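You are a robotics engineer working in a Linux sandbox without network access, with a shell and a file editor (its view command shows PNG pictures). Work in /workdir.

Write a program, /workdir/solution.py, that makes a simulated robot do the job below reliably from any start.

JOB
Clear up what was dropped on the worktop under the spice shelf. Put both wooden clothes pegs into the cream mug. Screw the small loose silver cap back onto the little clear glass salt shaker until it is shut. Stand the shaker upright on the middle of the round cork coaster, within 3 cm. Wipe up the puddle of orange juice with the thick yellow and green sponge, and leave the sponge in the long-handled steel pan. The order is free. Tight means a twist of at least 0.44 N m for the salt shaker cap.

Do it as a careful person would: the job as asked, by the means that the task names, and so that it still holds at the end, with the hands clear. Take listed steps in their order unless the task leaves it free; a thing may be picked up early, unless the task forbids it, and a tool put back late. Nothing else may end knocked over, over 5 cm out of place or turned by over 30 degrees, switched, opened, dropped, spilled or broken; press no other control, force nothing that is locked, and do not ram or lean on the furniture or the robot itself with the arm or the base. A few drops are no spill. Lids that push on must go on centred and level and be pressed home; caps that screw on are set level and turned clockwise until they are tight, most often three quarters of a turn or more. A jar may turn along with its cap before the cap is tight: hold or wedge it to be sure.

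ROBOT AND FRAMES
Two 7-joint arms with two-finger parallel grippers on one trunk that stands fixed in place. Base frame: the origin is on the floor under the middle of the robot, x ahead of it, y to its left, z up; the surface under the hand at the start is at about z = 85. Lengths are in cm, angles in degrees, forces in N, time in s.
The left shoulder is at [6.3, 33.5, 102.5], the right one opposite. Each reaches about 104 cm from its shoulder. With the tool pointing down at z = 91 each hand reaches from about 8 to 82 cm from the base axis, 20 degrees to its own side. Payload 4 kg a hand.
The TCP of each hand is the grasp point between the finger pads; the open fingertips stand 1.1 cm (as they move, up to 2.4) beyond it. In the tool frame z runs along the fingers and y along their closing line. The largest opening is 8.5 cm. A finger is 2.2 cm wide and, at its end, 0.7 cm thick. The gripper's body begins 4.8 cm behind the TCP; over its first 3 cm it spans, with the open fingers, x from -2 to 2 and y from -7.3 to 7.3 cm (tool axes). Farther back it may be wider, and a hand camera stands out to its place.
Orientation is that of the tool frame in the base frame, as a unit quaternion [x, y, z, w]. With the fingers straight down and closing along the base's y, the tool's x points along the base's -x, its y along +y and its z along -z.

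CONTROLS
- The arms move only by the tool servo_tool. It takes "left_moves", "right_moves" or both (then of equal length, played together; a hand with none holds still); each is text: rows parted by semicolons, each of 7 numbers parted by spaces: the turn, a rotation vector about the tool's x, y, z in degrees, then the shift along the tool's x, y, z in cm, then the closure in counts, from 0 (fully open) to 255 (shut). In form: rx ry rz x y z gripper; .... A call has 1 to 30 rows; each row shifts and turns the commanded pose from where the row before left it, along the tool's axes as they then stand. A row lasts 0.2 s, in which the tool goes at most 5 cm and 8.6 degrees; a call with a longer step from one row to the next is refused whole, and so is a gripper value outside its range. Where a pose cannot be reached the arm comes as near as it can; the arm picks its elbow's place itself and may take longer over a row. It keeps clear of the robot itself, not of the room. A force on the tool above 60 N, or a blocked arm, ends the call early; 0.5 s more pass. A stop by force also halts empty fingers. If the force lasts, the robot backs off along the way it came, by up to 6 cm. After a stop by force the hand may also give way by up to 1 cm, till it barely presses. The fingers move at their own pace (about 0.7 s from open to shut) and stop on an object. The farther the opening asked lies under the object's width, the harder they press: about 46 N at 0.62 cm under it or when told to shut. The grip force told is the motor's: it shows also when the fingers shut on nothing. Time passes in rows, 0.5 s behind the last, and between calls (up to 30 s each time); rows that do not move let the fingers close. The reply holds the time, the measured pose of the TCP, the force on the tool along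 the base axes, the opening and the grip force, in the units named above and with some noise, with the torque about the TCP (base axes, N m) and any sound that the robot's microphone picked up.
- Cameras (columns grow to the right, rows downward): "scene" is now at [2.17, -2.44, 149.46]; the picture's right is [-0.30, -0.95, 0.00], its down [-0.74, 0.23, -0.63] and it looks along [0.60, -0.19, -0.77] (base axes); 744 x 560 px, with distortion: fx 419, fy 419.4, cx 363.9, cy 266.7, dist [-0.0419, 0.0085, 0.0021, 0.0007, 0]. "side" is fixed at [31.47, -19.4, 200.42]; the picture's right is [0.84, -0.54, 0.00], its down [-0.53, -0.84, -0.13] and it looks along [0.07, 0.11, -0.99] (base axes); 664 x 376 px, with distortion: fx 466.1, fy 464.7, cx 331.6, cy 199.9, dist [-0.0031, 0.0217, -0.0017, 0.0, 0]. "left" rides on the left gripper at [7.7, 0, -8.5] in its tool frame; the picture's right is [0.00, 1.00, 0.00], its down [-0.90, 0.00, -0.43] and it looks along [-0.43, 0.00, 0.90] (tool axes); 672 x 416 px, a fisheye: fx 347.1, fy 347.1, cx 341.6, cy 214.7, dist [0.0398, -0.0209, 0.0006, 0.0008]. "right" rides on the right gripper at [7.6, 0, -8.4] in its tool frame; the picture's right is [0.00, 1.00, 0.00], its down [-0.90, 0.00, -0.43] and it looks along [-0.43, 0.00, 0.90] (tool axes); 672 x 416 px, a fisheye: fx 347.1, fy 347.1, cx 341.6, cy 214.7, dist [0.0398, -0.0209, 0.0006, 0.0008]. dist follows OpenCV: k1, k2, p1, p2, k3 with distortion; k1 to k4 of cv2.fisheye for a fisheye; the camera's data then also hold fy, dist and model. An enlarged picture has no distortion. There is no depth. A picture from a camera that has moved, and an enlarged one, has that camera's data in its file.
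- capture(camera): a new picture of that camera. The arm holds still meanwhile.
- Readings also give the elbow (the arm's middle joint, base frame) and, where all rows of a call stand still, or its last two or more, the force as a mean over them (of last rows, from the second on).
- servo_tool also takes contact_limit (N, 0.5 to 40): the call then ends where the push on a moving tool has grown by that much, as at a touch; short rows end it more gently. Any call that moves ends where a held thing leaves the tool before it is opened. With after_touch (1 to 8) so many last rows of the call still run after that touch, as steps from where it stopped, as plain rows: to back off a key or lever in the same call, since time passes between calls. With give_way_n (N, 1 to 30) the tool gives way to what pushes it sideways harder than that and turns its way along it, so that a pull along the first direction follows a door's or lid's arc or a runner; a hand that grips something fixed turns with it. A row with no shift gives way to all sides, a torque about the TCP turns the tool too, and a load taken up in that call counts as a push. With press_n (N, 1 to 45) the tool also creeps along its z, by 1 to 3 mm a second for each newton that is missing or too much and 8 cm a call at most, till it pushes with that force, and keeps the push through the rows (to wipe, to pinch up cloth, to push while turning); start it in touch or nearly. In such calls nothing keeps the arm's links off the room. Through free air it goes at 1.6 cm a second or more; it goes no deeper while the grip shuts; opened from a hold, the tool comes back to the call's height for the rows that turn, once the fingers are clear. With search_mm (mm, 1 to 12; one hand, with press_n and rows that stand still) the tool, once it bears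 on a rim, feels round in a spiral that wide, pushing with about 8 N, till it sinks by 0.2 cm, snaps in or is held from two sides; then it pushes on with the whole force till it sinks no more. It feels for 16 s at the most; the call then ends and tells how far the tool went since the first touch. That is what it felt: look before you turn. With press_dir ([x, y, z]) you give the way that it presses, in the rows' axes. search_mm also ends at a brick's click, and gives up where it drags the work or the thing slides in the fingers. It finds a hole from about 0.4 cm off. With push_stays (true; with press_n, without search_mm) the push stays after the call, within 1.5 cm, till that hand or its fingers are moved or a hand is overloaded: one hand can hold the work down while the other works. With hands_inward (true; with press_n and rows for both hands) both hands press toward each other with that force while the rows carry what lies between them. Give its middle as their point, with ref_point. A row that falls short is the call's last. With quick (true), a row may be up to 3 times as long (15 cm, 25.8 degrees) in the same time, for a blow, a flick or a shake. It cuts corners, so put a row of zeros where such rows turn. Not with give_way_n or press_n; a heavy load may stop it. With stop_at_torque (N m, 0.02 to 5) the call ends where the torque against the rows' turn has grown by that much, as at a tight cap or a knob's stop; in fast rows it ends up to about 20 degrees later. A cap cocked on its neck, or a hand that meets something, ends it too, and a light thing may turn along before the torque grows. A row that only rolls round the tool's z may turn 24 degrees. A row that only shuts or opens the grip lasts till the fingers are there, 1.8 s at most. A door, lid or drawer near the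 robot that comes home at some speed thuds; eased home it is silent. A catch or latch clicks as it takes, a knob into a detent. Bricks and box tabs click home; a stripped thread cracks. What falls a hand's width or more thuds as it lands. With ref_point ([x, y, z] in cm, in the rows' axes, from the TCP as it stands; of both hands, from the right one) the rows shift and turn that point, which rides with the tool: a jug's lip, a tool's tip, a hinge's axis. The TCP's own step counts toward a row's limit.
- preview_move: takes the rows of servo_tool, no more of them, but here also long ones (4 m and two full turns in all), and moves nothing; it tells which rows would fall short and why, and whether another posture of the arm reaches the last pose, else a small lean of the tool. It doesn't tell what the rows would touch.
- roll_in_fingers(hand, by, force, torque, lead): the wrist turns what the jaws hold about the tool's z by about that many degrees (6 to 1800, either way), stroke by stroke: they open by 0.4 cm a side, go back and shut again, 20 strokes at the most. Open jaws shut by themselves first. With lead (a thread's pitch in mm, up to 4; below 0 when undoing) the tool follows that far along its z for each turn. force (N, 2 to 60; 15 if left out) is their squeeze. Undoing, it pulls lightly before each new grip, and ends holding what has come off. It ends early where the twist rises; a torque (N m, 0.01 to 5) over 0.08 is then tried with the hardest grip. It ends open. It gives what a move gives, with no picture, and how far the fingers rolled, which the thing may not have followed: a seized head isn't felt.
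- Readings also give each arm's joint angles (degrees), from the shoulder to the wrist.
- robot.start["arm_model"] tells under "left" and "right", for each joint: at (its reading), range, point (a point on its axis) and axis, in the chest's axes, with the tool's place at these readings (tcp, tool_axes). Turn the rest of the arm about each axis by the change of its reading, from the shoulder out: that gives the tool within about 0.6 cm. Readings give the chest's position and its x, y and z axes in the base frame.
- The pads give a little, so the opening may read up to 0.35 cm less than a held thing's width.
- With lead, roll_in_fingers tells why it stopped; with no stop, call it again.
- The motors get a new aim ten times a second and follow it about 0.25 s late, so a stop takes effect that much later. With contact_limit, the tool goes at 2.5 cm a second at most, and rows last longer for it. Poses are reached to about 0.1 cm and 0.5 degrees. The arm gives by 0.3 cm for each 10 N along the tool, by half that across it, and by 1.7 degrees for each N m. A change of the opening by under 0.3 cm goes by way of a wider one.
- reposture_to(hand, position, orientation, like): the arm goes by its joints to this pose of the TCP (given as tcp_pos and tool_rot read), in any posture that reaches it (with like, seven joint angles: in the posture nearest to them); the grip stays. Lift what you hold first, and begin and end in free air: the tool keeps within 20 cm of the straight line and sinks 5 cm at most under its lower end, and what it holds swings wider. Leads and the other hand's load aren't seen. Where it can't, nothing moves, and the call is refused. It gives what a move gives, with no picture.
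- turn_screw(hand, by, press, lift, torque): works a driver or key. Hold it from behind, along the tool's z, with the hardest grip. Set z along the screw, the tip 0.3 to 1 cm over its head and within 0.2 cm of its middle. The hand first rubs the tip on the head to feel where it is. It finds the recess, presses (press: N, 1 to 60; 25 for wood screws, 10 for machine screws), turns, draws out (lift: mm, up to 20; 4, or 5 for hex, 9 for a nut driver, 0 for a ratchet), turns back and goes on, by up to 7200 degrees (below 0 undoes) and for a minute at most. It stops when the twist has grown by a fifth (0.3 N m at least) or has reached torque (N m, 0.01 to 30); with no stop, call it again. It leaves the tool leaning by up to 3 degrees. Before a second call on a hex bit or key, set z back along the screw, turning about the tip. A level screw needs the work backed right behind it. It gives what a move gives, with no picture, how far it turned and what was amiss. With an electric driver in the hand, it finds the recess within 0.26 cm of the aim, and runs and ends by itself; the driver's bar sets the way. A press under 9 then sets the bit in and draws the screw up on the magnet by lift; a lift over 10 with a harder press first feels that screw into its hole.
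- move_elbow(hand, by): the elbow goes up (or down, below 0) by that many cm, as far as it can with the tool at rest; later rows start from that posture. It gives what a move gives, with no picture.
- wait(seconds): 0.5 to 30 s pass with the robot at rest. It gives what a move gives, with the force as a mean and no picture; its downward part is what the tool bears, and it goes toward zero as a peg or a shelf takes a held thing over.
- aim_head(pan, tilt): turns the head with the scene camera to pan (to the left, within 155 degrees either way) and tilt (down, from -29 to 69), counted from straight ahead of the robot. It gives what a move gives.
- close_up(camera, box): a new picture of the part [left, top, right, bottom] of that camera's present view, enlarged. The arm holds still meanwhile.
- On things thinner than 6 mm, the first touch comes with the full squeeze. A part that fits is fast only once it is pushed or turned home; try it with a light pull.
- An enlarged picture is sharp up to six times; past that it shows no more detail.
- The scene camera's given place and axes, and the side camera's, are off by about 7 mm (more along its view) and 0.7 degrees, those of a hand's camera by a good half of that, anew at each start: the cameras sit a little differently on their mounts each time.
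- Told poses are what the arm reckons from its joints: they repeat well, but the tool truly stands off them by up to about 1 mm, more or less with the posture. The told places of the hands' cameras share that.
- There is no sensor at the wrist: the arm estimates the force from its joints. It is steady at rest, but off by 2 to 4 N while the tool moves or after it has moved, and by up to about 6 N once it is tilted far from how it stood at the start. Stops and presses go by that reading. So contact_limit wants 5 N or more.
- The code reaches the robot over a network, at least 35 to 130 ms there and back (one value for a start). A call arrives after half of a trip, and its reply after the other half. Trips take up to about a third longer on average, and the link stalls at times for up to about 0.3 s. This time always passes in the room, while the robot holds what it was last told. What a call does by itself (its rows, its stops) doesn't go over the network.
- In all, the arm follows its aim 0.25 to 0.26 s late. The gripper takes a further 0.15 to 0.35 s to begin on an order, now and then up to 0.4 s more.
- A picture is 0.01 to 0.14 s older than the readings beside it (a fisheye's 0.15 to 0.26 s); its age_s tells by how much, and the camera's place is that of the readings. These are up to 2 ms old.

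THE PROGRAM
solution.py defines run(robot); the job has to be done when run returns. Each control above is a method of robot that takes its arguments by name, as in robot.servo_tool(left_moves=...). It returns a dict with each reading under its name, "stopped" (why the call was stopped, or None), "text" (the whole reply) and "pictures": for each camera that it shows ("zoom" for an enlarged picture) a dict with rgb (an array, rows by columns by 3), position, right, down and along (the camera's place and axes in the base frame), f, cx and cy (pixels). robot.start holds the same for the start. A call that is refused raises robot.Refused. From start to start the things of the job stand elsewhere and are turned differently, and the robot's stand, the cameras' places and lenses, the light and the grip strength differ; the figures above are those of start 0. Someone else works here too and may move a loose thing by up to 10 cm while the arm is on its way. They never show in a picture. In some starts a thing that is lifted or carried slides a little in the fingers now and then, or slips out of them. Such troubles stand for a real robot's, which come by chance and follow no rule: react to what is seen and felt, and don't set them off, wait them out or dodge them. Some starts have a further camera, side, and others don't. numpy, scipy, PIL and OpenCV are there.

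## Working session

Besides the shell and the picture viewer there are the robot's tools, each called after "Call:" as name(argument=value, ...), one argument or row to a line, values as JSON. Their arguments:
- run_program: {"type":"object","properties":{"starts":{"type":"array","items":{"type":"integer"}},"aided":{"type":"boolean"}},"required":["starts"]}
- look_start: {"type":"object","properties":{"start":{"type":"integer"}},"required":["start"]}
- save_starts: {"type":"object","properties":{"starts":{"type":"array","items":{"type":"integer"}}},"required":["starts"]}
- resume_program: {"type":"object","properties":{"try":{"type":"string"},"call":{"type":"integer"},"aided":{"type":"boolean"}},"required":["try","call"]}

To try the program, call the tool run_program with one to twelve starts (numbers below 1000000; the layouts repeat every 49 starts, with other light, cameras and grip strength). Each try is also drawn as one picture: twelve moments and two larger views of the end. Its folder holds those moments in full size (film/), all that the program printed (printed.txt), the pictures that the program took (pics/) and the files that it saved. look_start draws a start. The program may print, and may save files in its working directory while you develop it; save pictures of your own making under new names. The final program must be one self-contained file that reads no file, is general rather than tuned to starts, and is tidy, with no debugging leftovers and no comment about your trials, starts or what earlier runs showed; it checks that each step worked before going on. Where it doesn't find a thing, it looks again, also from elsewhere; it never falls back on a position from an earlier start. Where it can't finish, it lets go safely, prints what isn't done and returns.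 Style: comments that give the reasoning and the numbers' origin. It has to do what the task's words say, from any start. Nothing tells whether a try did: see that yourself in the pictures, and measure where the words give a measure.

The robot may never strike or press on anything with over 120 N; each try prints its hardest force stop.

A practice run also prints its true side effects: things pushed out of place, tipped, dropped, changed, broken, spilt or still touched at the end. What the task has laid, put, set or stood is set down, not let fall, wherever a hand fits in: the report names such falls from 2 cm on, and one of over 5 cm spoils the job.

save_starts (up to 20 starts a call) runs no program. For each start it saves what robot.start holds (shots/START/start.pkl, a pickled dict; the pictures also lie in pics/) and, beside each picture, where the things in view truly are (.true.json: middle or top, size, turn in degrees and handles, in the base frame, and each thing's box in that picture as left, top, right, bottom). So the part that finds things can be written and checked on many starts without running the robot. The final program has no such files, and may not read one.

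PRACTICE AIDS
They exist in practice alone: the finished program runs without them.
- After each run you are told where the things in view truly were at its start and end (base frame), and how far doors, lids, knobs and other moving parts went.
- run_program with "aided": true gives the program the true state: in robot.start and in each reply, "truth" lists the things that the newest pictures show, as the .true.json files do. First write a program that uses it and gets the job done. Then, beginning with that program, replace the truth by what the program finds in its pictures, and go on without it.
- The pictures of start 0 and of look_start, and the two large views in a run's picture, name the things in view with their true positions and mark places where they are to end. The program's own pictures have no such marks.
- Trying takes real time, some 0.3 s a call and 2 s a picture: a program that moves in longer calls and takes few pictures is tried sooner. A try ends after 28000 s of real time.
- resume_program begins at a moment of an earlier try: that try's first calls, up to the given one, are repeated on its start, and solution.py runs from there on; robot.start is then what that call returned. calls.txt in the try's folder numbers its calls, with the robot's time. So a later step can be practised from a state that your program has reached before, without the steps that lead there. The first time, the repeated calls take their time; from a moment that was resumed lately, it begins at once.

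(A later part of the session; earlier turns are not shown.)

View /workdir/tmp/o.png

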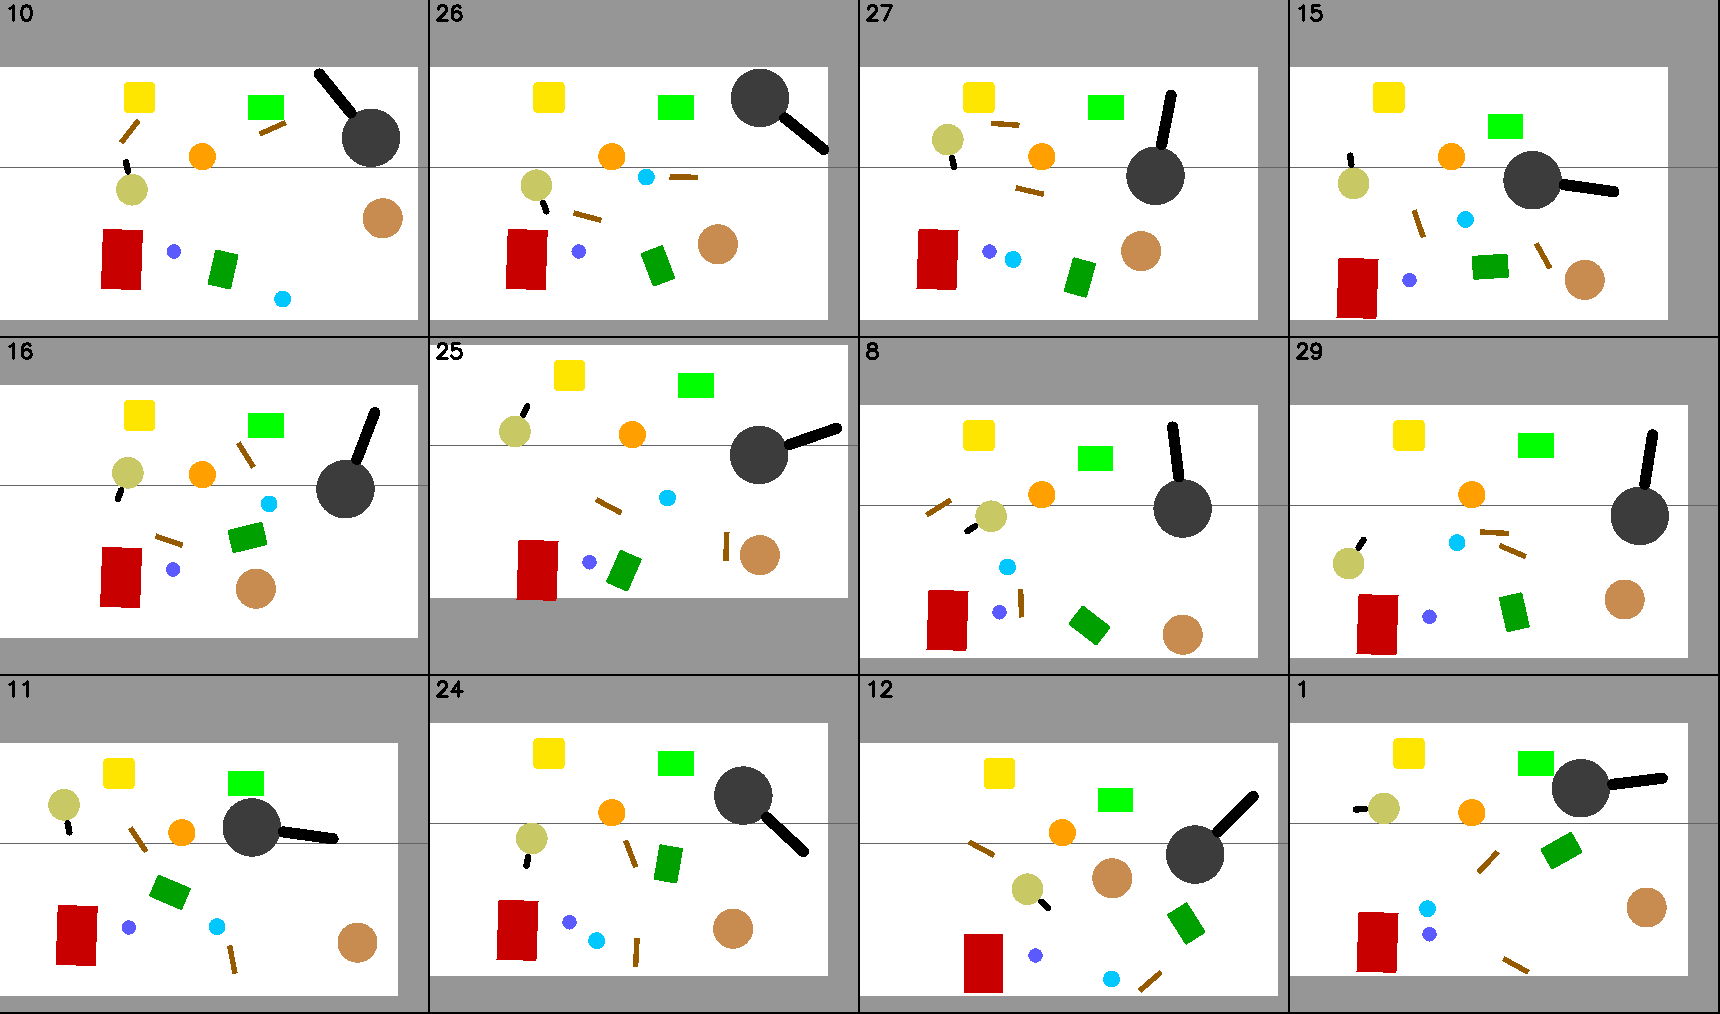

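```bash
cd /workdir; ls; wc -c src/*; cat build.sh; cat src/00_head.py src/10_geometry.py src/20_arm.py
```

```text
build.sh
dev
old
pics
runs
shots
solution.py
src
start0
tmp
   619 src/00_head.py
  3023 src/10_geometry.py
  8134 src/20_arm.py
  7714 src/30_view.py
  2859 src/40_room.py
  4343 src/45_calibrate.py
 15510 src/50_motion.py
  9602 src/60_things.py
  4697 src/65_glass.py
 17131 src/70_eyes.py
 12681 src/80_hands.py
 20948 src/85_job.py
107261 total
#!/bin/sh
cd /workdir && cat src/[0-9]*.py > solution.py
if [ "$1" = dev ]; then cat dev/spy.py >> solution.py; fi
python3 -c "import ast;ast.parse(open('solution.py').read())" && wc solution.py
"""Clears up the worktop under the spice shelf: both pegs into the mug, the juice
wiped up and the sponge left in the pan, the cap screwed onto the salt shaker, and
the shaker stood on the coaster.

The hands first look the worktop over.  The marble's veins tell how the cameras sit
on their mounts, and the things are found by their outlines and colours.  Each move
is played through in a model of the arm before it is made, each thing is looked at
again just before the hand closes or opens, and a last survey checks the result.

Lengths are in cm, angles in degrees, forces in N, all in the robot's base frame.
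"""

import itertools
from collections import Counter
from contextlib import contextmanager
from dataclasses import dataclass, replace
from functools import partial

import cv2
import numpy as np
from scipy import ndimage
from scipy.spatial.transform import Rotation

HANDS = ("left", "right")
TABLE = 85.0  # height of the worktop, from the task
UP = np.array([0.0, 0.0, 1.0])


# ---------------------------------------------------------------------------
# Poses
#
# A pose is [x, y, z, lean_x, lean_y, yaw].  The yaw is the heading of the
# hand's camera side while the fingers point down; the lean then swings the
# fingertips towards (lean_x, lean_y) by that vector's length in degrees.
# Unlike quaternions these numbers say which way round the wrist has to roll.
# ---------------------------------------------------------------------------

def rotation(vector):
    """Matrices of rotation vectors in degrees, for any leading shape."""
    vector = np.asarray(vector, float)
    flat = Rotation.from_rotvec(vector.reshape(-1, 3), degrees=True)
    return flat.as_matrix().reshape(vector.shape + (3,))


def rotation_vector(matrix):
    return Rotation.from_matrix(matrix).as_rotvec(degrees=True)


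def heading(angle):
    return np.array([np.cos(np.radians(angle)), np.sin(np.radians(angle))])


def bearing(vector):
    return float(np.degrees(np.arctan2(vector[1], vector[0])))


def wrap(angle, period=360):
    return (angle + period / 2) % period - period / 2


def make_pose(xy, z, yaw, lean=0.0, towards=None):
    """By default the hand leans so that its camera comes on top."""
    return np.r_[xy[:2], z, lean * heading(yaw if towards is None else towards), yaw]


def axes_of(pose):
    """The tool's x, y and z as columns, for any leading shape."""
    pose = np.asarray(pose, float)
    zero = np.zeros(pose.shape[:-1])
    lean = rotation(np.stack([pose[..., 4], -pose[..., 3], zero], -1))
    return lean @ rotation(np.stack([zero, zero, pose[..., 5]], -1)) * [1, -1, -1]


def pose_of(position, axes):
    lean = np.degrees(np.arccos(np.clip(-axes[2, 2], -1, 1))) * heading(bearing(axes[:, 2]))
    upright = rotation([-lean[1], lean[0], 0]) @ axes
    return np.r_[position, lean, bearing(upright[:, 0])]


def shifted(pose, x=0.0, y=0.0, z=0.0, yaw=0.0):
    return pose + np.array([x, y, z, 0, 0, yaw])


def backed(pose, distance):
    """The pose, drawn back along its fingers; for any leading shape."""
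    back = axes_of(pose)[..., 2] * distance
    return pose - np.concatenate([back, np.zeros_like(back)], -1)


def placed(pose, point, target):
    """The pose, moved so that a point in the tool's frame comes to the target."""
    return np.r_[np.asarray(target) - axes_of(pose) @ point, pose[3:]]


def steps_between(a, b, shift, turn):
    """How many steps of at most this shift and turn lead from pose a to pose b."""
    change = np.asarray(b) - a
    angle = np.linalg.norm(change[..., 3:], axis=-1)
    return np.maximum(np.linalg.norm(change[..., :3], axis=-1) / shift, angle / turn)


# ---------------------------------------------------------------------------
# The robot's shape and kinematics
# ---------------------------------------------------------------------------

FULL_OPENING = 8.53  # as read with the gripper at 0 counts; it is linear down to 255


def counts_for(opening):
    return int(np.clip(round(255 * (1 - opening / FULL_OPENING)), 0, 255))


def tip_reach(opening):
    """How far the fingertips stand beyond the TCP.  The fingers swing on
    5.75 cm links, which gives the stated 1.1 cm when open and 2.4 near shut."""
    return np.sqrt(5.75 ** 2 - (3.7 - (FULL_OPENING - opening) / 2) ** 2) - 3.3


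def hand_spheres(opening):
    """Spheres (x, y, z, radius; tool frame) that fill the hand: the task's
    measures of fingers, body and camera, and the wrist as pictures show it."""
    tip, pad = tip_reach(opening), opening / 2
    knuckle = pad + 2.55
    side = [(0.7, pad + 0.4, tip - back, 0.42) for back in (0.4, 1.2, 2.1, 3.0)]
    side += [(0.5, pad + 0.9, tip - 2.9, 0.65), (1.2, pad + 0.8, tip - 4.45, 0.85),
             (0.8, knuckle, tip - 5.1, 0.8), (1.2, (pad + 2.1) / 2, (tip - 12.2) / 2, 0.95)]
    spheres = [(sx * x, sy * y, z, r) for x, y, z, r in side for sx in (-1, 1) for sy in (-1, 1)]
    for sy in (-1, 1):
        spheres += [(0, sy * (knuckle + 5.4) / 2, -5.6, 1.3), (0, sy * (4.4 + pad / 3), -7.8, 1.6),
                    (0, sy * 2.0, -8.4, 2.5), (5.4, sy * 2.4, -15.5, 2.7)]
    spheres += [(7.7, 0, -8.5, 2.1), (5.0, 0, -10.5, 1.8), (-3.7, 0, -12.0, 1.5),
                (0, 0, -11.5, 3.9), (0, 0, -15.0, 4.4), (0, 0, -19.0, 4.5),
                (0, 0, -23.0, 4.5), (0, 0, -27.0, 5.0)]
    return np.array(spheres, float)


class Arm:
    """Kinematics from robot.start["arm_model"], for many postures at once."""

    # Spheres along shoulder - elbow - wrist: (link, share of its length, radius).
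    LINKS = ([(0, s, 5.6) for s in (0.15, 0.3, 0.45, 0.6, 0.75, 0.88)] + [(1, 0.0, 7.0)]
             + [(1, s, 5.3) for s in (0.2, 0.4, 0.6, 0.8)] + [(1, 1.0, 5.8)])
    # The arm picks its elbow's place itself, up to 2.5 cm from where follow() puts it.
    ELBOW_DOUBT = np.array([2.5 * (1 - share if link else share) for link, share, _ in LINKS], np.float32)

    def __init__(self, model, chest_position, chest_axes):
        chest = np.array(chest_axes, float)
        self.at = np.array(model["at"], float)
        self.range = np.array(model["range"], float)
        self.points = np.array(model["point"]) @ chest + chest_position
        self.tcp = np.array(model["tcp"]) @ chest + chest_position
        self.tool = (np.array(model["tool_axes"]) @ chest).T
        axes = np.array(model["axis"]) @ chest
        self.axes = axes / np.linalg.norm(axes, axis=1, keepdims=True)
        self.cross = np.array([np.cross(np.eye(3), axis) for axis in self.axes])
        self.shoulder = self.points[1]

    def forward(self, joints):
        """For (n, 7) angles: joint points, joint axes, tool axes and TCP."""
        angles = np.radians(joints - self.at)[..., None, None]
        turns = np.eye(3) + np.sin(angles) * self.cross + (1 - np.cos(angles)) * (self.cross @ self.cross)
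        total = np.broadcast_to(np.eye(3), (len(joints), 3, 3))
        points, axes = [np.broadcast_to(self.points[0], (len(joints), 3))], []
        for i, link in enumerate(np.diff(np.vstack([self.points, self.tcp]), axis=0)):
            axes.append(total @ self.axes[i])
            total = total @ turns[:, i]
            points.append(points[-1] + total @ link)
        return np.stack(points[:7], 1), np.stack(axes, 1), total @ self.tool, points[7]

    def follow(self, joints, tool, tcp, rounds=2):
        """Moves the joints to the given tool poses by the least change, which is
        how servo_tool places the elbow while no joint is at its limit."""
        for _ in range(rounds):
            points, axes, now, at = self.forward(joints)
            # Metres and radians weigh the same.
            jacobian = np.concatenate([np.cross(axes, at[:, None] - points) / 100, axes], 2)
            error = np.concatenate([(tcp - at) / 100, np.cross(now, tool, axis=1).sum(2) / 2], 1)
            normal = jacobian.transpose(0, 2, 1) @ jacobian + 1e-4 * np.eye(6)
            joints = joints + np.degrees(jacobian @ np.linalg.solve(normal, error[..., None]))[..., 0]
        return joints

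    def spheres(self, joints, hand):
        """Centres (n, m, 3) and radii (m) of the hand's spheres and the links'."""
        points, _, tool, tcp = self.forward(joints)
        bones = points[:, [1, 3, 5]]
        links = [bones[:, i] + share * (bones[:, i + 1] - bones[:, i]) for i, share, _ in self.LINKS]
        centres = np.concatenate([tcp[:, None] + hand[:, :3] @ tool.transpose(0, 2, 1), np.stack(links, 1)], 1)
        return centres, np.r_[hand[:, 3], [radius for _, _, radius in self.LINKS]]

    def slack(self, joints):
        """Degrees to the nearest joint limit.  An elbow that is nearly straight
        counts as one, for the arm then has no reach left."""
        room = np.minimum(joints - self.range[:, 0], self.range[:, 1] - joints)
        return np.minimum(room.min(-1), joints[..., 3] - 12)

    def elbow_up(self, pose):
        """The posture for a pose with the elbow straight above the arm's line
        and the wrist furthest from its limits."""
        tool, tcp = axes_of(pose)[None], pose[None, :3]
        wrist = tcp[0] - 31 * tool[0, :, 2] - self.shoulder  # joint 6 lies 31 cm behind the TCP
        seeds = np.array([[bearing(wrist) * self.axes[0, 2], 15, 0, 85, 0, 70, roll] for roll in (-120, 0, 120)], float)
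        for _ in range(25):
            seeds = self.follow(seeds, tool, tcp, 1)
            seeds[:, 0] -= 0.5 * seeds[:, 2]  # trade the upper arm's twist for the first joint
            seeds[:, 2] *= 0.5
        seeds = wrap(self.follow(seeds, tool, tcp, 4))
        return seeds[np.argmax(self.slack(seeds) - 100 * np.linalg.norm(self.forward(seeds)[3] - tcp, axis=1))]


# ---------------------------------------------------------------------------
# Obstacles
# ---------------------------------------------------------------------------

@dataclass
class Solid:
    """An upright prism over a rounded rectangle; with a wall, only its rim."""
    name: str
    xy: np.ndarray
    top: float
    half: tuple = (0.0, 0.0)
    radius: float = 0.0
    yaw: float = 0.0
    wall: float = 0.0
    bottom: float = 0.0

    def beside(self, points):
        """Signed distance from the outline, as seen from above."""
        offset = points[..., :2] - np.asarray(self.xy, points.dtype)
        c, s = heading(self.yaw).astype(points.dtype)
        u = np.abs(offset[..., 0] * c + offset[..., 1] * s) - float(self.half[0])
        v = np.abs(offset[..., 1] * c - offset[..., 0] * s) - float(self.half[1])
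        return np.hypot(np.maximum(u, 0), np.maximum(v, 0)) + np.minimum(np.maximum(u, v), 0) - self.radius

    def distance(self, points):
        flat = self.beside(points)
        if self.wall:
            flat = np.maximum(flat, -flat - self.wall)
        rise = np.maximum(points[..., 2] - float(self.top), float(self.bottom) - points[..., 2])
        return np.hypot(np.maximum(flat, 0), np.maximum(rise, 0)) + np.minimum(np.maximum(flat, rise), 0)

    def at(self, xy, bottom):
        return replace(self, xy=np.asarray(xy, float), bottom=bottom, top=self.top - self.bottom + bottom)

    def filling(self):
        """Spheres (x, y, z, radius) that fill the solid."""
        extent = np.r_[np.add(self.half, self.radius), (self.top - self.bottom) / 2]
        size = extent.min()
        ticks = [np.linspace(-span, span, int(np.ceil(1.4 * span / size)) + 1) for span in extent - size]
        centres = np.array(list(itertools.product(*ticks))) @ rotation([0, 0, -self.yaw])
        centres += np.r_[self.xy, (self.top + self.bottom) / 2]
        centres = centres[self.beside(centres) < 0.2 - size]
        return np.c_[centres, np.full(len(centres), size)]


def block(name, x, y, z):
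    return Solid(name, np.array([np.mean(x), np.mean(y)]), z[1], (np.ptp(x) / 2, np.ptp(y) / 2), bottom=z[0])
```

```bash
cd /workdir; cat src/50_motion.py
```

```text
# ---------------------------------------------------------------------------
# Planning and carrying out moves
# ---------------------------------------------------------------------------

class Trouble(Exception):
    """A step did not go as planned; the job looks again and retries it."""


NO_LOAD = np.zeros((0, 4))
PAD_SPHERES = 16  # the first spheres of hand_spheres() are the finger pads


@dataclass
class Leg:
    """A straight move, with one end pose for each option that is weighed."""
    poses: np.ndarray
    opening: float
    load: np.ndarray = None  # spheres of what the hand holds, in the tool's frame
    touching: tuple = ()     # solids that the pads and the load may meet
    ignoring: tuple = ()     # solids that will be elsewhere by then
    margin: float = 0.25
    other: np.ndarray = None  # spheres of the other arm, if it will have moved by then


@dataclass
class Plan:
    hand: str
    option: int
    route: np.ndarray   # waypoints up to the first leg's end
    poses: np.ndarray   # each leg's end
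    joints: np.ndarray  # the posture after the last leg
    opening: float      # of the fingers on the route
    cost: float


class Motion:
    """Plays moves through in a model of the arm before the robot makes them,
    since servo_tool does not keep the arm off the room."""

    TRAVEL_MARGIN = 1.0  # least clearance on the way; the lagging arm cuts corners
    COMFORT = 2.5        # more clearance than the margin plus this is worth nothing
    LEAST_SLACK = 8      # nearer to a joint's limit the arm swings its elbow in its own way

    def __init__(self, robot):
        self.robot = robot
        self.reading = dict(robot.start)
        self.arms = {hand: Arm(robot.start["arm_model"][hand], robot.start["chest position"],
                               robot.start["chest axes"]) for hand in HANDS}
        self.counts = {hand: counts_for(self.opening(hand)) for hand in HANDS}
        self.load = {hand: NO_LOAD for hand in HANDS}
        self.solids = lambda: []
        self.random = np.random.default_rng(0)

    # -- readings ----------------------------------------------------------

    def call(self, control, **arguments):
        try:
            reply = getattr(self.robot, control)(**arguments)
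        except self.robot.Refused as refusal:
            raise Trouble(f"{control} was refused: {refusal}") from None
        self.reading.update(reply)
        return reply

    def joints(self, hand):
        return np.array(self.reading[hand + "_joint angles"], float)

    def opening(self, hand):
        return self.reading[hand + "_opening"]

    def tool(self, hand):
        return (np.array(self.reading[hand + "_tcp_pos"], float),
                Rotation.from_quat(self.reading[hand + "_tool_rot"]).as_matrix())

    def pose(self, hand):
        return self.unwound(hand, pose_of(*self.tool(hand)), self.joints(hand)[6])

    def unwound(self, hand, poses, last_joint=0.0):
        """The last joint reads about the yaw less the arm's own heading, which
        tells how many whole turns belong in the yaw."""
        arm, poses = self.arms[hand], np.array(poses, float)
        wrist = poses[..., :3] - 31 * axes_of(poses)[..., 2] - arm.shoulder
        expected = np.degrees(np.arctan2(wrist[..., 1], wrist[..., 0])) + arm.axes[0, 2] * last_joint
        poses[..., 5] = expected + wrap(poses[..., 5] - expected)
        return poses

    def body(self, hand, joints=None, opening=None):
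        """The spheres (x, y, z, radius) of an arm with its load, by default as it stands."""
        spheres = np.vstack([hand_spheres(opening or self.opening(hand)), self.load[hand]])
        centres, radii = self.arms[hand].spheres((self.joints(hand) if joints is None else joints)[None], spheres)
        return np.c_[centres[0], radii]

    # -- planning ----------------------------------------------------------

    def gaps(self, hand, centres, radii, leg):
        """The least gap to each solid and to the other arm, for each set of
        spheres: pads, rest of the hand, load, links."""
        centres, radii = centres.astype(np.float32), radii.astype(np.float32)
        first_load, first_link = len(hand_spheres(0)), len(self.shape(leg))
        radii[first_link:] += Arm.ELBOW_DOUBT[:len(radii) - first_link]
        meant_to_touch = np.zeros(len(radii), bool)
        meant_to_touch[:PAD_SPHERES] = meant_to_touch[first_load:first_link] = True
        solids, lowest = self.solids(), (centres[..., 2] - radii).min(0)
        gaps = np.full((len(solids) + 1, len(centres)), 9.0, np.float32)
        for gap, solid in zip(gaps, solids):
            near = lowest < solid.top + 4
            if solid.name in leg.touching:
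                near &= ~meant_to_touch
            if near.any() and solid.name not in leg.ignoring:
                # The worktop's height is known far better than any other face.
                gap[:] = (solid.distance(centres[:, near]) - radii[near]).min(1) * (3 if solid.name == "worktop" else 1)
        other = (self.body(other_hand(hand)) if leg.other is None else leg.other).astype(np.float32)
        other, big = other[other[:, 3] > 0.8], radii > 0.8
        if len(other):
            squares = ((centres[:, big] ** 2).sum(-1)[..., None] + (other[:, :3] ** 2).sum(1)
                       - 2 * centres[:, big] @ other[:, :3].T)
            # The thick links are modelled more roughly than the fingers, and get more room.
            gaps[-1] = ((np.sqrt(np.maximum(squares, 0)) - 1.1 * other[:, 3]).min(2) - 1.1 * radii[big]).min(1) - 0.2
        return gaps

    def clearance(self, hand, centres, radii, leg):
        return self.gaps(hand, centres, radii, leg).min(0)

    @staticmethod
    def shape(leg):
        return np.vstack([hand_spheres(leg.opening), NO_LOAD if leg.load is None else leg.load])

    def crowding(self, spare):
        """The cost of a clearance beyond the margin; none at all rules a move out."""
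        return np.where(spare < 0, np.inf, 4 * np.maximum(0, 1 - spare / self.COMFORT) ** 2)

    def hand_costs(self, hand, legs):
        """A quick first weighing of the options, by the hand alone and its reach."""
        cost = 0
        for leg in legs:
            spheres, axes = self.shape(leg), axes_of(leg.poses)
            centres = leg.poses[:, None, :3] + spheres[:, :3] @ axes.transpose(0, 2, 1)
            spare = self.clearance(hand, centres, spheres[:, 3], leg) - leg.margin
            # Upper arm and forearm together span 73.5 cm, folded up 24.
            span = np.linalg.norm(leg.poses[:, :3] - 31 * axes[..., 2] - self.arms[hand].shoulder, axis=1)
            cost = np.maximum(cost, self.crowding(spare) + np.where((span > 72.5) | (span < 26), np.inf, 0))
        return cost

    def play(self, hand, joints, start, leg, fine):
        """Follows a leg from the start poses: the postures at its end, the least
        gap to each solid, and the least room that the joints had."""
        arm, spheres = self.arms[hand], self.shape(leg)
        count = int(np.ceil(steps_between(start, leg.poses, 1.0 if fine else 3.0, 7.0).max()))
        poses = start + np.linspace(0, 1, max(count, 1) + 1)[1:, None, None] * (leg.poses - start)
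        trail = [joints]
        for pose, tool in zip(poses, axes_of(poses)):
            trail.append(arm.follow(trail[-1], tool, pose[:, :3]))
        trail = np.array(trail)
        gaps = self.gaps(hand, *arm.spheres(trail[1:].reshape(-1, 7), spheres), leg)
        # A start close to a limit is no fault as long as the move leads away from it.
        slack = arm.slack(trail[1:]) + np.maximum(0, self.LEAST_SLACK + 1 - arm.slack(joints))
        # Near a singular posture the joints whirl, and the model no longer holds.
        whirl = np.abs(np.diff(trail, axis=0)).max(2) > 25
        lost = np.linalg.norm(arm.forward(trail[-1])[3] - leg.poses[:, :3], axis=1) > 0.3
        return trail[-1], gaps.reshape(len(gaps), len(poses), -1).min(1), np.where(whirl | lost, -1, slack).min(0)

    def routes(self, hand, start, goal, scatter):
        """Pairs of waypoints between two poses: up, across and down at several
        heights, with and without drawing back from under the shelf; or random."""
        def lifted(pose, height, back):
            inward = self.arms[hand].shoulder[:2] - pose[:2]
            inward *= back * np.clip(np.linalg.norm(inward) - 35, 0, 16) / np.linalg.norm(inward)
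            return shifted(pose, *inward, max(0, height - pose[2]))

        if not scatter:
            return [(lifted(start, height, first), lifted(goal, height, second))
                    for height in (0, 100, 108) for first in (0, 1) for second in (0, 1)]
        pairs = []
        for _ in range(24):
            ends = [lifted(pose, self.random.uniform(92, 114), self.random.uniform(0, 1)) for pose in (start, goal)]
            for end in ends:
                end += self.random.normal(0, 1, 6) * [4, 6, 0, 15, 15, 20] * self.random.integers(2)
            pairs.append(tuple(ends))
        return pairs

    def plan(self, hand, legs, costs=0.0, after=None):
        """The best of the options, or None.  The first leg is reached by a route
        from where the arm stands, or from the end of an earlier plan."""
        start, joints = (self.pose(hand), self.joints(hand)) if after is None else (after.poses[-1], after.joints)
        turns = self.unwound(hand, legs[0].poses) - legs[0].poses
        legs = [replace(leg, poses=leg.poses + turns) for leg in legs]
        legs[0] = replace(legs[0], margin=max(legs[0].margin, self.TRAVEL_MARGIN))
        costs = costs + np.zeros(len(turns))
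        first_guess = costs + self.hand_costs(hand, legs) + steps_between(start, legs[0].poses, 60, 150)
        order = [i for i in np.argsort(first_guess) if np.isfinite(first_guess[i])]
        batches = [(order[i:i + 10], False) for i in range(0, min(len(order), 40), 10)]
        batches += [(order[i:20:4], True) for i in range(min(len(order), 4))]
        for options, scatter in batches:
            tries = [(i, pair) for i in options for pair in self.routes(hand, start, legs[0].poses[i], scatter)]
            plan = self.best_of(hand, start, joints, legs, costs, tries)
            if plan:
                return plan
        return None

    def best_of(self, hand, start, joints, legs, costs, tries):
        options, vias = np.array([i for i, _ in tries]), np.array([pair for _, pair in tries])
        stages = [replace(legs[0], poses=vias[:, 0]), replace(legs[0], poses=vias[:, 1])]
        stages += [replace(leg, poses=leg.poses[options]) for leg in legs]
        # The arm may begin closer to a solid than the margin; it must then not come closer still.
        at_start = self.gaps(hand, *self.arms[hand].spheres(joints[None], self.shape(legs[0])), legs[0])
        alive, cost = np.arange(len(tries)), costs[options]
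        poses, joints = np.tile(start, (len(tries), 1)), np.tile(joints, (len(tries), 1))
        for k, stage in enumerate(stages):
            stage = replace(stage, poses=stage.poses[alive])
            joints, gaps, slack = self.play(hand, joints, poses, stage, fine=k > 2)
            spare = (gaps - (np.minimum(stage.margin, at_start - 0.1) if k < 2 else stage.margin)).min(0)
            cost = (cost + 0.5 * self.crowding(spare) + steps_between(poses, stage.poses, 60, 150)
                    + np.where(slack < self.LEAST_SLACK, np.inf, np.maximum(0, 1 - slack / 30) ** 2))
            keep = np.isfinite(cost)
            if not keep.any():
                return None
            alive, cost, joints, poses = alive[keep], cost[keep], joints[keep], stage.poses[keep]
        best = np.argmin(cost)
        ends = np.array([stage.poses[alive[best]] for stage in stages])
        return Plan(hand, options[alive[best]], ends[:3], ends[2:], joints[best], legs[0].opening, cost[best])

    # -- moving ------------------------------------------------------------

    def follow(self, hand, waypoints, speed=3.5, **limits):
        """Goes straight from waypoint to waypoint, at so many cm a row, with a row
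        of rest at each.  Returns why the robot stopped early, if it did."""
        poses = [self.pose(hand)]
        for goal in np.atleast_2d(waypoints):
            start, count = poses[-1], int(np.ceil(steps_between(poses[-1], goal, speed, 7.0)))
            while count:
                line = np.linspace(start, goal, count + 1)
                axes = axes_of(line)
                if np.linalg.norm(rotation_vector(axes[:-1].transpose(0, 2, 1) @ axes[1:]), axis=1).max() < 7.5:
                    poses += list(line[1:]) + [goal]
                    break
                count += 1
        return self.trace(hand, poses[1:], **limits)

    def trace(self, hand, poses, **limits):
        """One row for each pose.  A press is always straight down."""
        for first in range(0, len(poses), 30):
            part = np.array(poses[first:first + 30])
            position, axes = self.tool(hand)
            if "press_n" in limits:
                limits["press_dir"] = (-UP @ axes).tolist()
            rows = []
            for next_position, next_axes in zip(part[:, :3], axes_of(part)):
                rows.append(np.r_[rotation_vector(axes.T @ next_axes), (next_position - position) @ axes])
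                position, axes = next_position, next_axes
            stopped = self.servo(hand, rows, **limits)
            if stopped:
                return stopped
            if "press_n" not in limits and steps_between(self.pose(hand), part[-1], 0.8, 2.5) > 1:
                return "the arm fell short"
        return None

    def servo(self, hand, rows, **limits):
        text = "; ".join(" ".join(f"{value:.4f}" for value in row) + f" {self.counts[hand]}" for row in rows)
        return self.call("servo_tool", **{hand + "_moves": text}, **limits)["stopped"]

    def go(self, hand, waypoints, speed=3.5, **limits):
        stopped = self.follow(hand, waypoints, speed, **limits)
        if stopped:
            raise Trouble(f"the {hand} hand was stopped: {stopped}")

    def set_fingers(self, hand, opening):
        self.counts[hand] = counts_for(opening)
        self.servo(hand, [np.zeros(6)])
        return self.opening(hand)

    def travel(self, hand, poses, costs=0.0):
        """Goes to the best of some poses in free air.  False if none can be reached."""
        plan = self.plan(hand, [Leg(np.atleast_2d(poses), self.opening(hand), self.load[hand])], costs)
        if plan:
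            self.go(hand, plan.route)
        return plan is not None

    def straighten(self, hand):
        """Rows let the upper arm twist bit by bit, until the elbow hangs out
        sideways.  High in free air the joints can be set right on the spot:
        elbow up, and the wrist in the middle of its range."""
        arm, pose, joints = self.arms[hand], self.pose(hand), self.joints(hand)
        if abs(joints[2]) < 25 or pose[2] < 105 or len(self.load[hand]):
            return
        pose[5] = bearing(pose[:2] - arm.shoulder[:2])
        like, leg = arm.elbow_up(pose), Leg(pose[None], self.opening(hand))
        way = np.linspace(joints, like, 30)
        if self.clearance(hand, *arm.spheres(way, self.shape(leg)), leg).min() > self.TRAVEL_MARGIN:
            self.call("reposture_to", hand=hand, position=pose[:3].tolist(), like=like.tolist(),
                      orientation=Rotation.from_matrix(axes_of(pose)).as_quat().tolist())


def other_hand(hand):
    return HANDS[1 - HANDS.index(hand)]
```

```bash
cd /workdir; cat src/70_eyes.py
```

```text
# ---------------------------------------------------------------------------
# Keeping track of the things
# ---------------------------------------------------------------------------

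# The least score that counts as seen: about half way between the thing's own and
# the best that marble, shadows and the other things reach.
LEAST_SCORE = {"carton": 0.5, "bottle": 0.6, "pad": 0.4, "coaster": 0.4, "sponge": 0.4, "mug": 0.62,
               "pan": 0.3, "cap": 0.45, "peg": 0.26, "shaker": 0.2}
STILL_THERE = 0.6   # the share of that score which is enough where a thing is known to have been
MOVED = 11.0        # someone may move a thing by 10 cm
PAN_FLOOR = TABLE + 0.6
SHUT_HEIGHT = 8.2   # of the shaker with its cap screwed home


class Eyes:
    """Takes the pictures, and knows where the room, the things and the juice are."""

    def __init__(self, motion):
        self.motion = motion
        self.mounts, self.marble, self.scene = {}, None, None
        self.things = {}               # what stands free, by name
        self.trust = Counter()         # the weight of each thing's place; a survey gives 1
        self.juice = np.zeros((0, 2))  # the wet places
        self.puddle = None             # where the juice was first seen
        self.capped = False            # whether the cap sits on the shaker
        self.wary = True               # whether unknown things may stand anywhere
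        self.surveys = 0
        self.first_views = [self.view_of(camera, motion.robot.start["pictures"][camera])
                            for camera in ("scene",) + HANDS]
        self.room = Room.measure(self.first_views)
        motion.solids = self.solids

    def solids(self):
        solids = self.room.solids() + [part for solid in self.things.values() for part in with_handle(solid)]
        if self.wary:  # nothing is taller than the mug, but for the groceries along the wall
            solids += [block("anything", (self.room.front, self.room.back), (-200, 200), (0, TABLE + 10.5)),
                       block("groceries", (self.room.back - 13, self.room.back), (-200, 200), (0, TABLE + 28))]
        return solids

    def thing(self, name):
        if name not in self.things:
            raise Trouble(f"the {name} has not been found")
        return self.things[name]

    def free_places(self, solid):
        """Places on the open worktop with 3 cm of room round a thing, the nearest first."""
        room = self.room
        places = Grid((room.front + 10, room.back - 32), (room.side + 25, room.side + 72), 5).xy.reshape(-1, 2)
        for other in self.things.values():
            for part in with_handle(other) if other.name != solid.name else ():
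                places = places[part.beside(places) > np.hypot(*solid.half) + solid.radius + 3]
        return sorted(places, key=lambda xy: np.linalg.norm(xy - solid.xy))

    # -- pictures ----------------------------------------------------------

    def view_of(self, camera, picture):
        view = View(camera, picture, np.vstack([self.motion.body(hand) for hand in HANDS]) + [0, 0, 0, 0.4])
        if self.mounts:
            view.mount(self.mounts[camera])
            view.balance(self.room.grid(0.5), self.marble)
        return view

    def look(self, camera):
        return self.view_of(camera, self.motion.call("capture", camera=camera)["pictures"][camera])

    def zoom(self, view, point, half_width):
        """An enlarged picture round a point, from a camera that still stands as in the view."""
        size = np.array(view.rgb.shape[1::-1])
        half = size * min(half_width * view.sharpness(point) / size[0], 0.5)
        centre = np.clip(view.project(point), half, size - half)
        reply = self.motion.call("close_up", camera=view.camera, box=np.r_[centre - half, centre + half].astype(int).tolist())
        return self.view_of(view.camera, reply["pictures"]["zoom"])

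    def park(self, hand):
        """Takes a hand up and aside, out of the other's way and the head's view."""
        rest = make_pose([43, 43], 112, 10) if hand == "left" else make_pose([41, max(-36, self.room.side + 18)], 113, 0)
        self.motion.straighten(hand)
        if not self.motion.travel(hand, [rest, shifted(rest, x=-8), shifted(rest, x=-8, z=6, yaw=30)], np.arange(3) * 3):
            return False
        self.motion.straighten(hand)
        return True

    def lookouts(self):
        """Takes each hand over its half of the worktop and yields its views.  Under
        the shelf it has to lean.  Each survey looks from a little elsewhere."""
        aside = (0, 5, -4)[self.surveys % 3]
        for hand, lanes in (("right", (20, 44)), ("left", (78, 56))):
            for lane, order in zip(lanes, (1, -1)):
                for depth, lean in ((17, 0), (23, 20), (30, 40))[::order]:
                    poses = [make_pose([self.room.front + depth - back, self.room.side + lane + aside],
                                       108 + back / 2, 0, lean) for back in (0, 3, 6, 9, 12)]
                    if self.motion.travel(hand, poses, np.arange(5) * 3):
                        yield self.look(hand)
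            self.park(hand)

    def look_at(self, xy):
        """A view of a place from above, by the nearer free hand that gets there."""
        for hand in HANDS if xy[1] > 0 else HANDS[::-1]:
            options = [(make_pose(xy - (3 + lean / 3) * heading(yaw), 103, yaw, lean), abs(yaw) / 60)
                       for yaw in range(-90, 91, 30) for lean in (20, 40)]
            if self.motion.travel(hand, *map(np.array, zip(*options))):
                return self.look(hand)
        return None

    # -- looking everything over -------------------------------------------

    def survey(self):
        """Finds all things anew, with both hands empty."""
        for hand in HANDS:
            self.park(hand)
        self.wary = True
        if not self.mounts:
            sight = np.r_[self.room.front + 24, self.room.side + 45, TABLE] - self.first_views[0].position
            self.motion.call("aim_head", pan=bearing(sight), tilt=bearing([np.hypot(*sight[:2]), -sight[2]]))
        self.scene = self.look("scene")
        views = [self.zoom(self.scene, [self.room.front + depth, self.room.side + lane, TABLE + 2], 26)
                 for depth in (10, 27, 46) for lane in (22, 62)]
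        views += list(self.lookouts())
        if not self.mounts:
            self.learn_cameras(views)
        before, self.things = self.things, {}
        for name in list(SHAPES)[:-2] + ["peg 1", "peg 2"]:
            self.find(name, views, before)
            if name == "pan":
                self.find_juice(views)
        if self.capped:
            self.find_shut_shaker(views, before)
        else:
            hint = before.get("shaker") or self.things.get("cap")
            self.find_open_shaker(hint.xy if hint else np.zeros(2))
        self.trust = Counter(list(self.things))
        self.wary, self.surveys = False, self.surveys + 1

    def learn_cameras(self, views):
        """The start's hand pictures are turned the other way round, which helps to
        tell a camera's shift from its turn."""
        self.mounts = calibrate(views + [self.scene] + self.first_views[1:], self.room)
        self.room = Room.measure(views)
        grid = self.room.grid(0.5)
        for view in views:
            view.balance(grid)
        self.marble = consensus(views, grid, TABLE)
        for view in views:
            view.balance(grid, self.marble)

    def lookalikes(self, name):
        """What could be mistaken for a thing.  Carton and bottle also colour
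        the part of the map that lies behind them."""
        if kind_of(name) not in ("sponge", "cap", "peg", "shaker", "juice"):
            return []
        known = [replace(solid, xy=solid.xy + [10, 0], half=np.add(solid.half, [10, 1])) if solid.name in TALL else solid
                 for solid in self.things.values() if solid.name != name and (name != "sponge" or solid.name in TALL)]
        known += [block("drawers", (-100, self.room.front - 1), (-200, 200), (0, 200)), self.room.solids()[0]]
        if name == "shaker":
            return [solid for solid in known if solid.top > TABLE + 1.1]
        if kind_of(name) == "peg" and len(self.juice):
            known.append(Solid("juice", self.juice.mean(0), TABLE, tuple(np.ptp(self.juice, axis=0) / 2)))
        return known

    @staticmethod
    def convincing(merit, solid, before):
        again = solid and any(kind_of(name) == kind_of(solid.name) and np.linalg.norm(old.xy - solid.xy) < 1.5
                              for name, old in before.items())
        return merit >= (STILL_THERE if again else 1)

    def find(self, name, views, before):
        known = self.lookalikes(name)
        score, solid = search(name, views, self.room.grid(0.2), known)
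        if solid:
            score, solid = search_near(solid, views, 0.8, known)
        if not self.convincing(score / LEAST_SCORE[kind_of(name)], solid, before) or (name == "cap" and self.capped):
            return
        if name in HANDLES:
            solid.yaw = handle_bearing(solid, views)[1]
        self.things[name] = solid
        if name == "pan" and self.sponge_in_pan():
            self.things["sponge"] = self.things["sponge"].at(self.things["sponge"].xy, PAN_FLOOR)

    def sponge_in_pan(self):
        sponge, pan = self.things.get("sponge"), self.things.get("pan")
        return bool(sponge and pan and np.linalg.norm(sponge.xy - pan.xy) < 4)

    def find_juice(self, views):
        """At first the largest wet patch; after that all that is wet round it."""
        grid = self.room.grid(0.2) if self.puddle is None else Grid.around(self.puddle, 11, 0.15)
        wet = wet_cells(views, grid, self.lookalikes("juice"))
        if self.puddle is None:
            labels, _ = ndimage.label(wet)
            sizes = np.bincount(labels.ravel(), wet.ravel()) * grid.step ** 2
            if sizes.max() > 4:
                self.puddle = grid.xy[labels == np.argmax(sizes)].mean(0)
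                self.find_juice(views)
        else:
            self.juice = grid.xy[wet]

    def find_shut_shaker(self, views, before):
        """With its cap on, the shaker is found by the cap, on the worktop or the coaster."""
        found = [self.seek(before["shaker"], views, 0.8)] if "shaker" in before else []
        for foot in (TABLE, SHAPES["coaster"].top):
            raised = foot + SHUT_HEIGHT - SHAPES["cap"].top
            _, cap = search("cap", views, self.room.grid(0.2), self.lookalikes("shaker"), height=raised)
            if cap:
                found.append(self.seek(replace(SHAPES["shaker"], top=TABLE + SHUT_HEIGHT).at(cap.xy, foot), views, 0.8))
        found = [pair for pair in found if self.convincing(*pair, before)]
        if found:
            self.things["shaker"] = max(found, key=lambda pair: pair[0])[1]

    def scan_for_shaker(self, view, hint, reach=200.0):
        """Candidates (score, solid) from enlarged parts of a view, the best first.
        The parts nearest to a hint are taken first, and a clear find ends the scan."""
        spots = hint + np.array(list(itertools.product(12.0 * np.arange(-6, 7), 17.0 * np.arange(-6, 7))))
        spots = spots[(np.abs(spots - hint).max(1) < reach + 7)
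                      & (block("", (self.room.front, self.room.back), (self.room.side, self.room.side + 90), (0, 1)).beside(spots) < 4)]
        found = []
        for xy in sorted(spots, key=lambda xy: np.linalg.norm(xy - hint)):
            point = np.r_[xy, TABLE + 4]
            # Enlarged six times, it takes 4 pixels a centimetre to show the glass.
            if view.sharpness(point) > (4 if view.camera == "scene" else 9) and view.sample(point[None, None])[1].all():
                found.append(shaker_near(SHAPES["shaker"].at(xy, TABLE), [self.zoom(view, point, 12)], 10.5,
                                         self.lookalikes("shaker")))
                if found[-1][0] > 0.3:
                    break
        return sorted((pair for pair in found if pair[0] > 0.12), key=lambda pair: -pair[0])

    def find_open_shaker(self, hint):
        """The head looks first, then the hands.  A hand confirms a candidate from nearby."""
        for view in itertools.chain([self.scene], self.lookouts()):
            for _, candidate in self.scan_for_shaker(view, hint)[:3]:
                closer = self.look_at(candidate.xy)
                merit, shaker = self.seek(candidate, [closer], 2.5) if closer else (0, None)
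                for hand in HANDS:
                    self.park(hand)
                if merit >= 1:
                    self.things["shaker"] = shaker
                    return

    # -- looking again -----------------------------------------------------

    def seek(self, solid, views, reach):
        """Looks for a thing near its place: (merit, solid); a merit of 1 or more is a find."""
        kind, known = kind_of(solid.name), self.lookalikes(solid.name)
        if kind == "shaker" and self.capped:
            score, cap = search_near(SHAPES["cap"].at(solid.xy, solid.top - 1.3), views, reach, known)
            return score / LEAST_SCORE["cap"], cap and solid.at(cap.xy, solid.bottom)
        if kind == "shaker" and reach > 3:
            score, found = (self.scan_for_shaker(views[0], solid.xy, reach) or [(0, None)])[0]
            return self.seek(found, views, 2.5) if score > LEAST_SCORE[kind] else (0, None)
        if kind == "shaker":
            point = np.r_[solid.xy, solid.bottom + 4]
            zooms = [self.zoom(view, point, 12 if view.camera == "scene" else 8) for view in views]
            score, found = shaker_near(solid, zooms, reach, known)
        else:
            score, found = search_near(solid, views, reach, known)
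        if found and kind in HANDLES:
            clear, angle = handle_bearing(found, views) if reach > 3 else (0, 0)
            found.yaw = angle if clear > 0.2 else solid.yaw
        return score / LEAST_SCORE[kind], found

    def worth(self, view, solid):
        """What a view tells of a thing's place, from 0 to 1: little if it is far or
        grazing, and nothing if half of the thing is hidden."""
        if solid.name in TALL and view.camera != "scene":
            return 0.0
        top = np.r_[solid.xy, solid.top]
        shown = in_sight(view, solid, [other for other in self.things.values() if other.name != solid.name])
        steep = (view.position - top)[2] / np.linalg.norm(view.position - top)
        return float(ramp(shown, 0.5, 1.0) ** 2 * ramp(steep, 0.3, 0.8) * ramp(view.sharpness(top), 2, 20))

    def track(self, name, views, needed=False):
        """Whether a thing is still there or nearby; None if its place is hidden.  Each
        look at a thing that is needed next improves its place, by what the view is worth."""
        solid = self.things[name]
        clear = sorted((view for view in views if self.worth(view, solid) > 0), key=lambda view: -self.worth(view, solid))
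        best = 0.0
        for view in clear:
            merit, found = self.seek(solid, [view], 1.5)
            best = max(best, merit)
            if merit >= 1 and np.linalg.norm(found.xy - solid.xy) < 1.3:  # short of the search's border
                weight = self.worth(view, solid) * needed
                self.trust[name] += weight
                if weight > 0.5 * self.trust[name]:
                    solid.yaw = found.yaw
                solid.xy = solid.xy + (found.xy - solid.xy) * weight / max(self.trust[name], 1e-6)
                return True
        for view in views if clear or needed else ():
            merit, found = self.seek(solid, [view], MOVED)
            if merit > max(1.15, best + 0.4) and self.worth(view, found) > 0:
                distance = np.linalg.norm(found.xy - solid.xy)
                if distance > (2.0 if self.trust[name] > 0.5 else 0.0):
                    print(f"The {name} is {distance:.0f} cm from where it was.")
                    self.things[name], self.trust[name] = found, self.worth(view, found)
                return True
        return best >= STILL_THERE if clear else None

    def check(self, hand=None, target=None):
        """Looks whether a hand's target and the tall things round it, or all tall things,
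        still stand where they did.  Low ones are in nobody's way."""
        self.scene = self.look("scene")
        views = [self.look(hand), self.scene] if hand else [self.scene]
        for name, solid in sorted(self.things.items(), key=lambda item: item[0] != target):
            if name != target and (solid.top < TABLE + 2 or (hand and solid.beside(self.motion.pose(hand)) > 25)):
                continue
            if self.track(name, views, name == target) is False and name == target:
                raise Trouble(f"the {name} is not where it was")

    def has_left(self, name, hand):
        """Whether a thing is seen at a new place.  The hand may hide it at the old one."""
        before = self.things[name].xy
        self.track(name, [self.look(hand), self.look("scene")], True)
        return np.linalg.norm(self.things[name].xy - before) > 1.5
```

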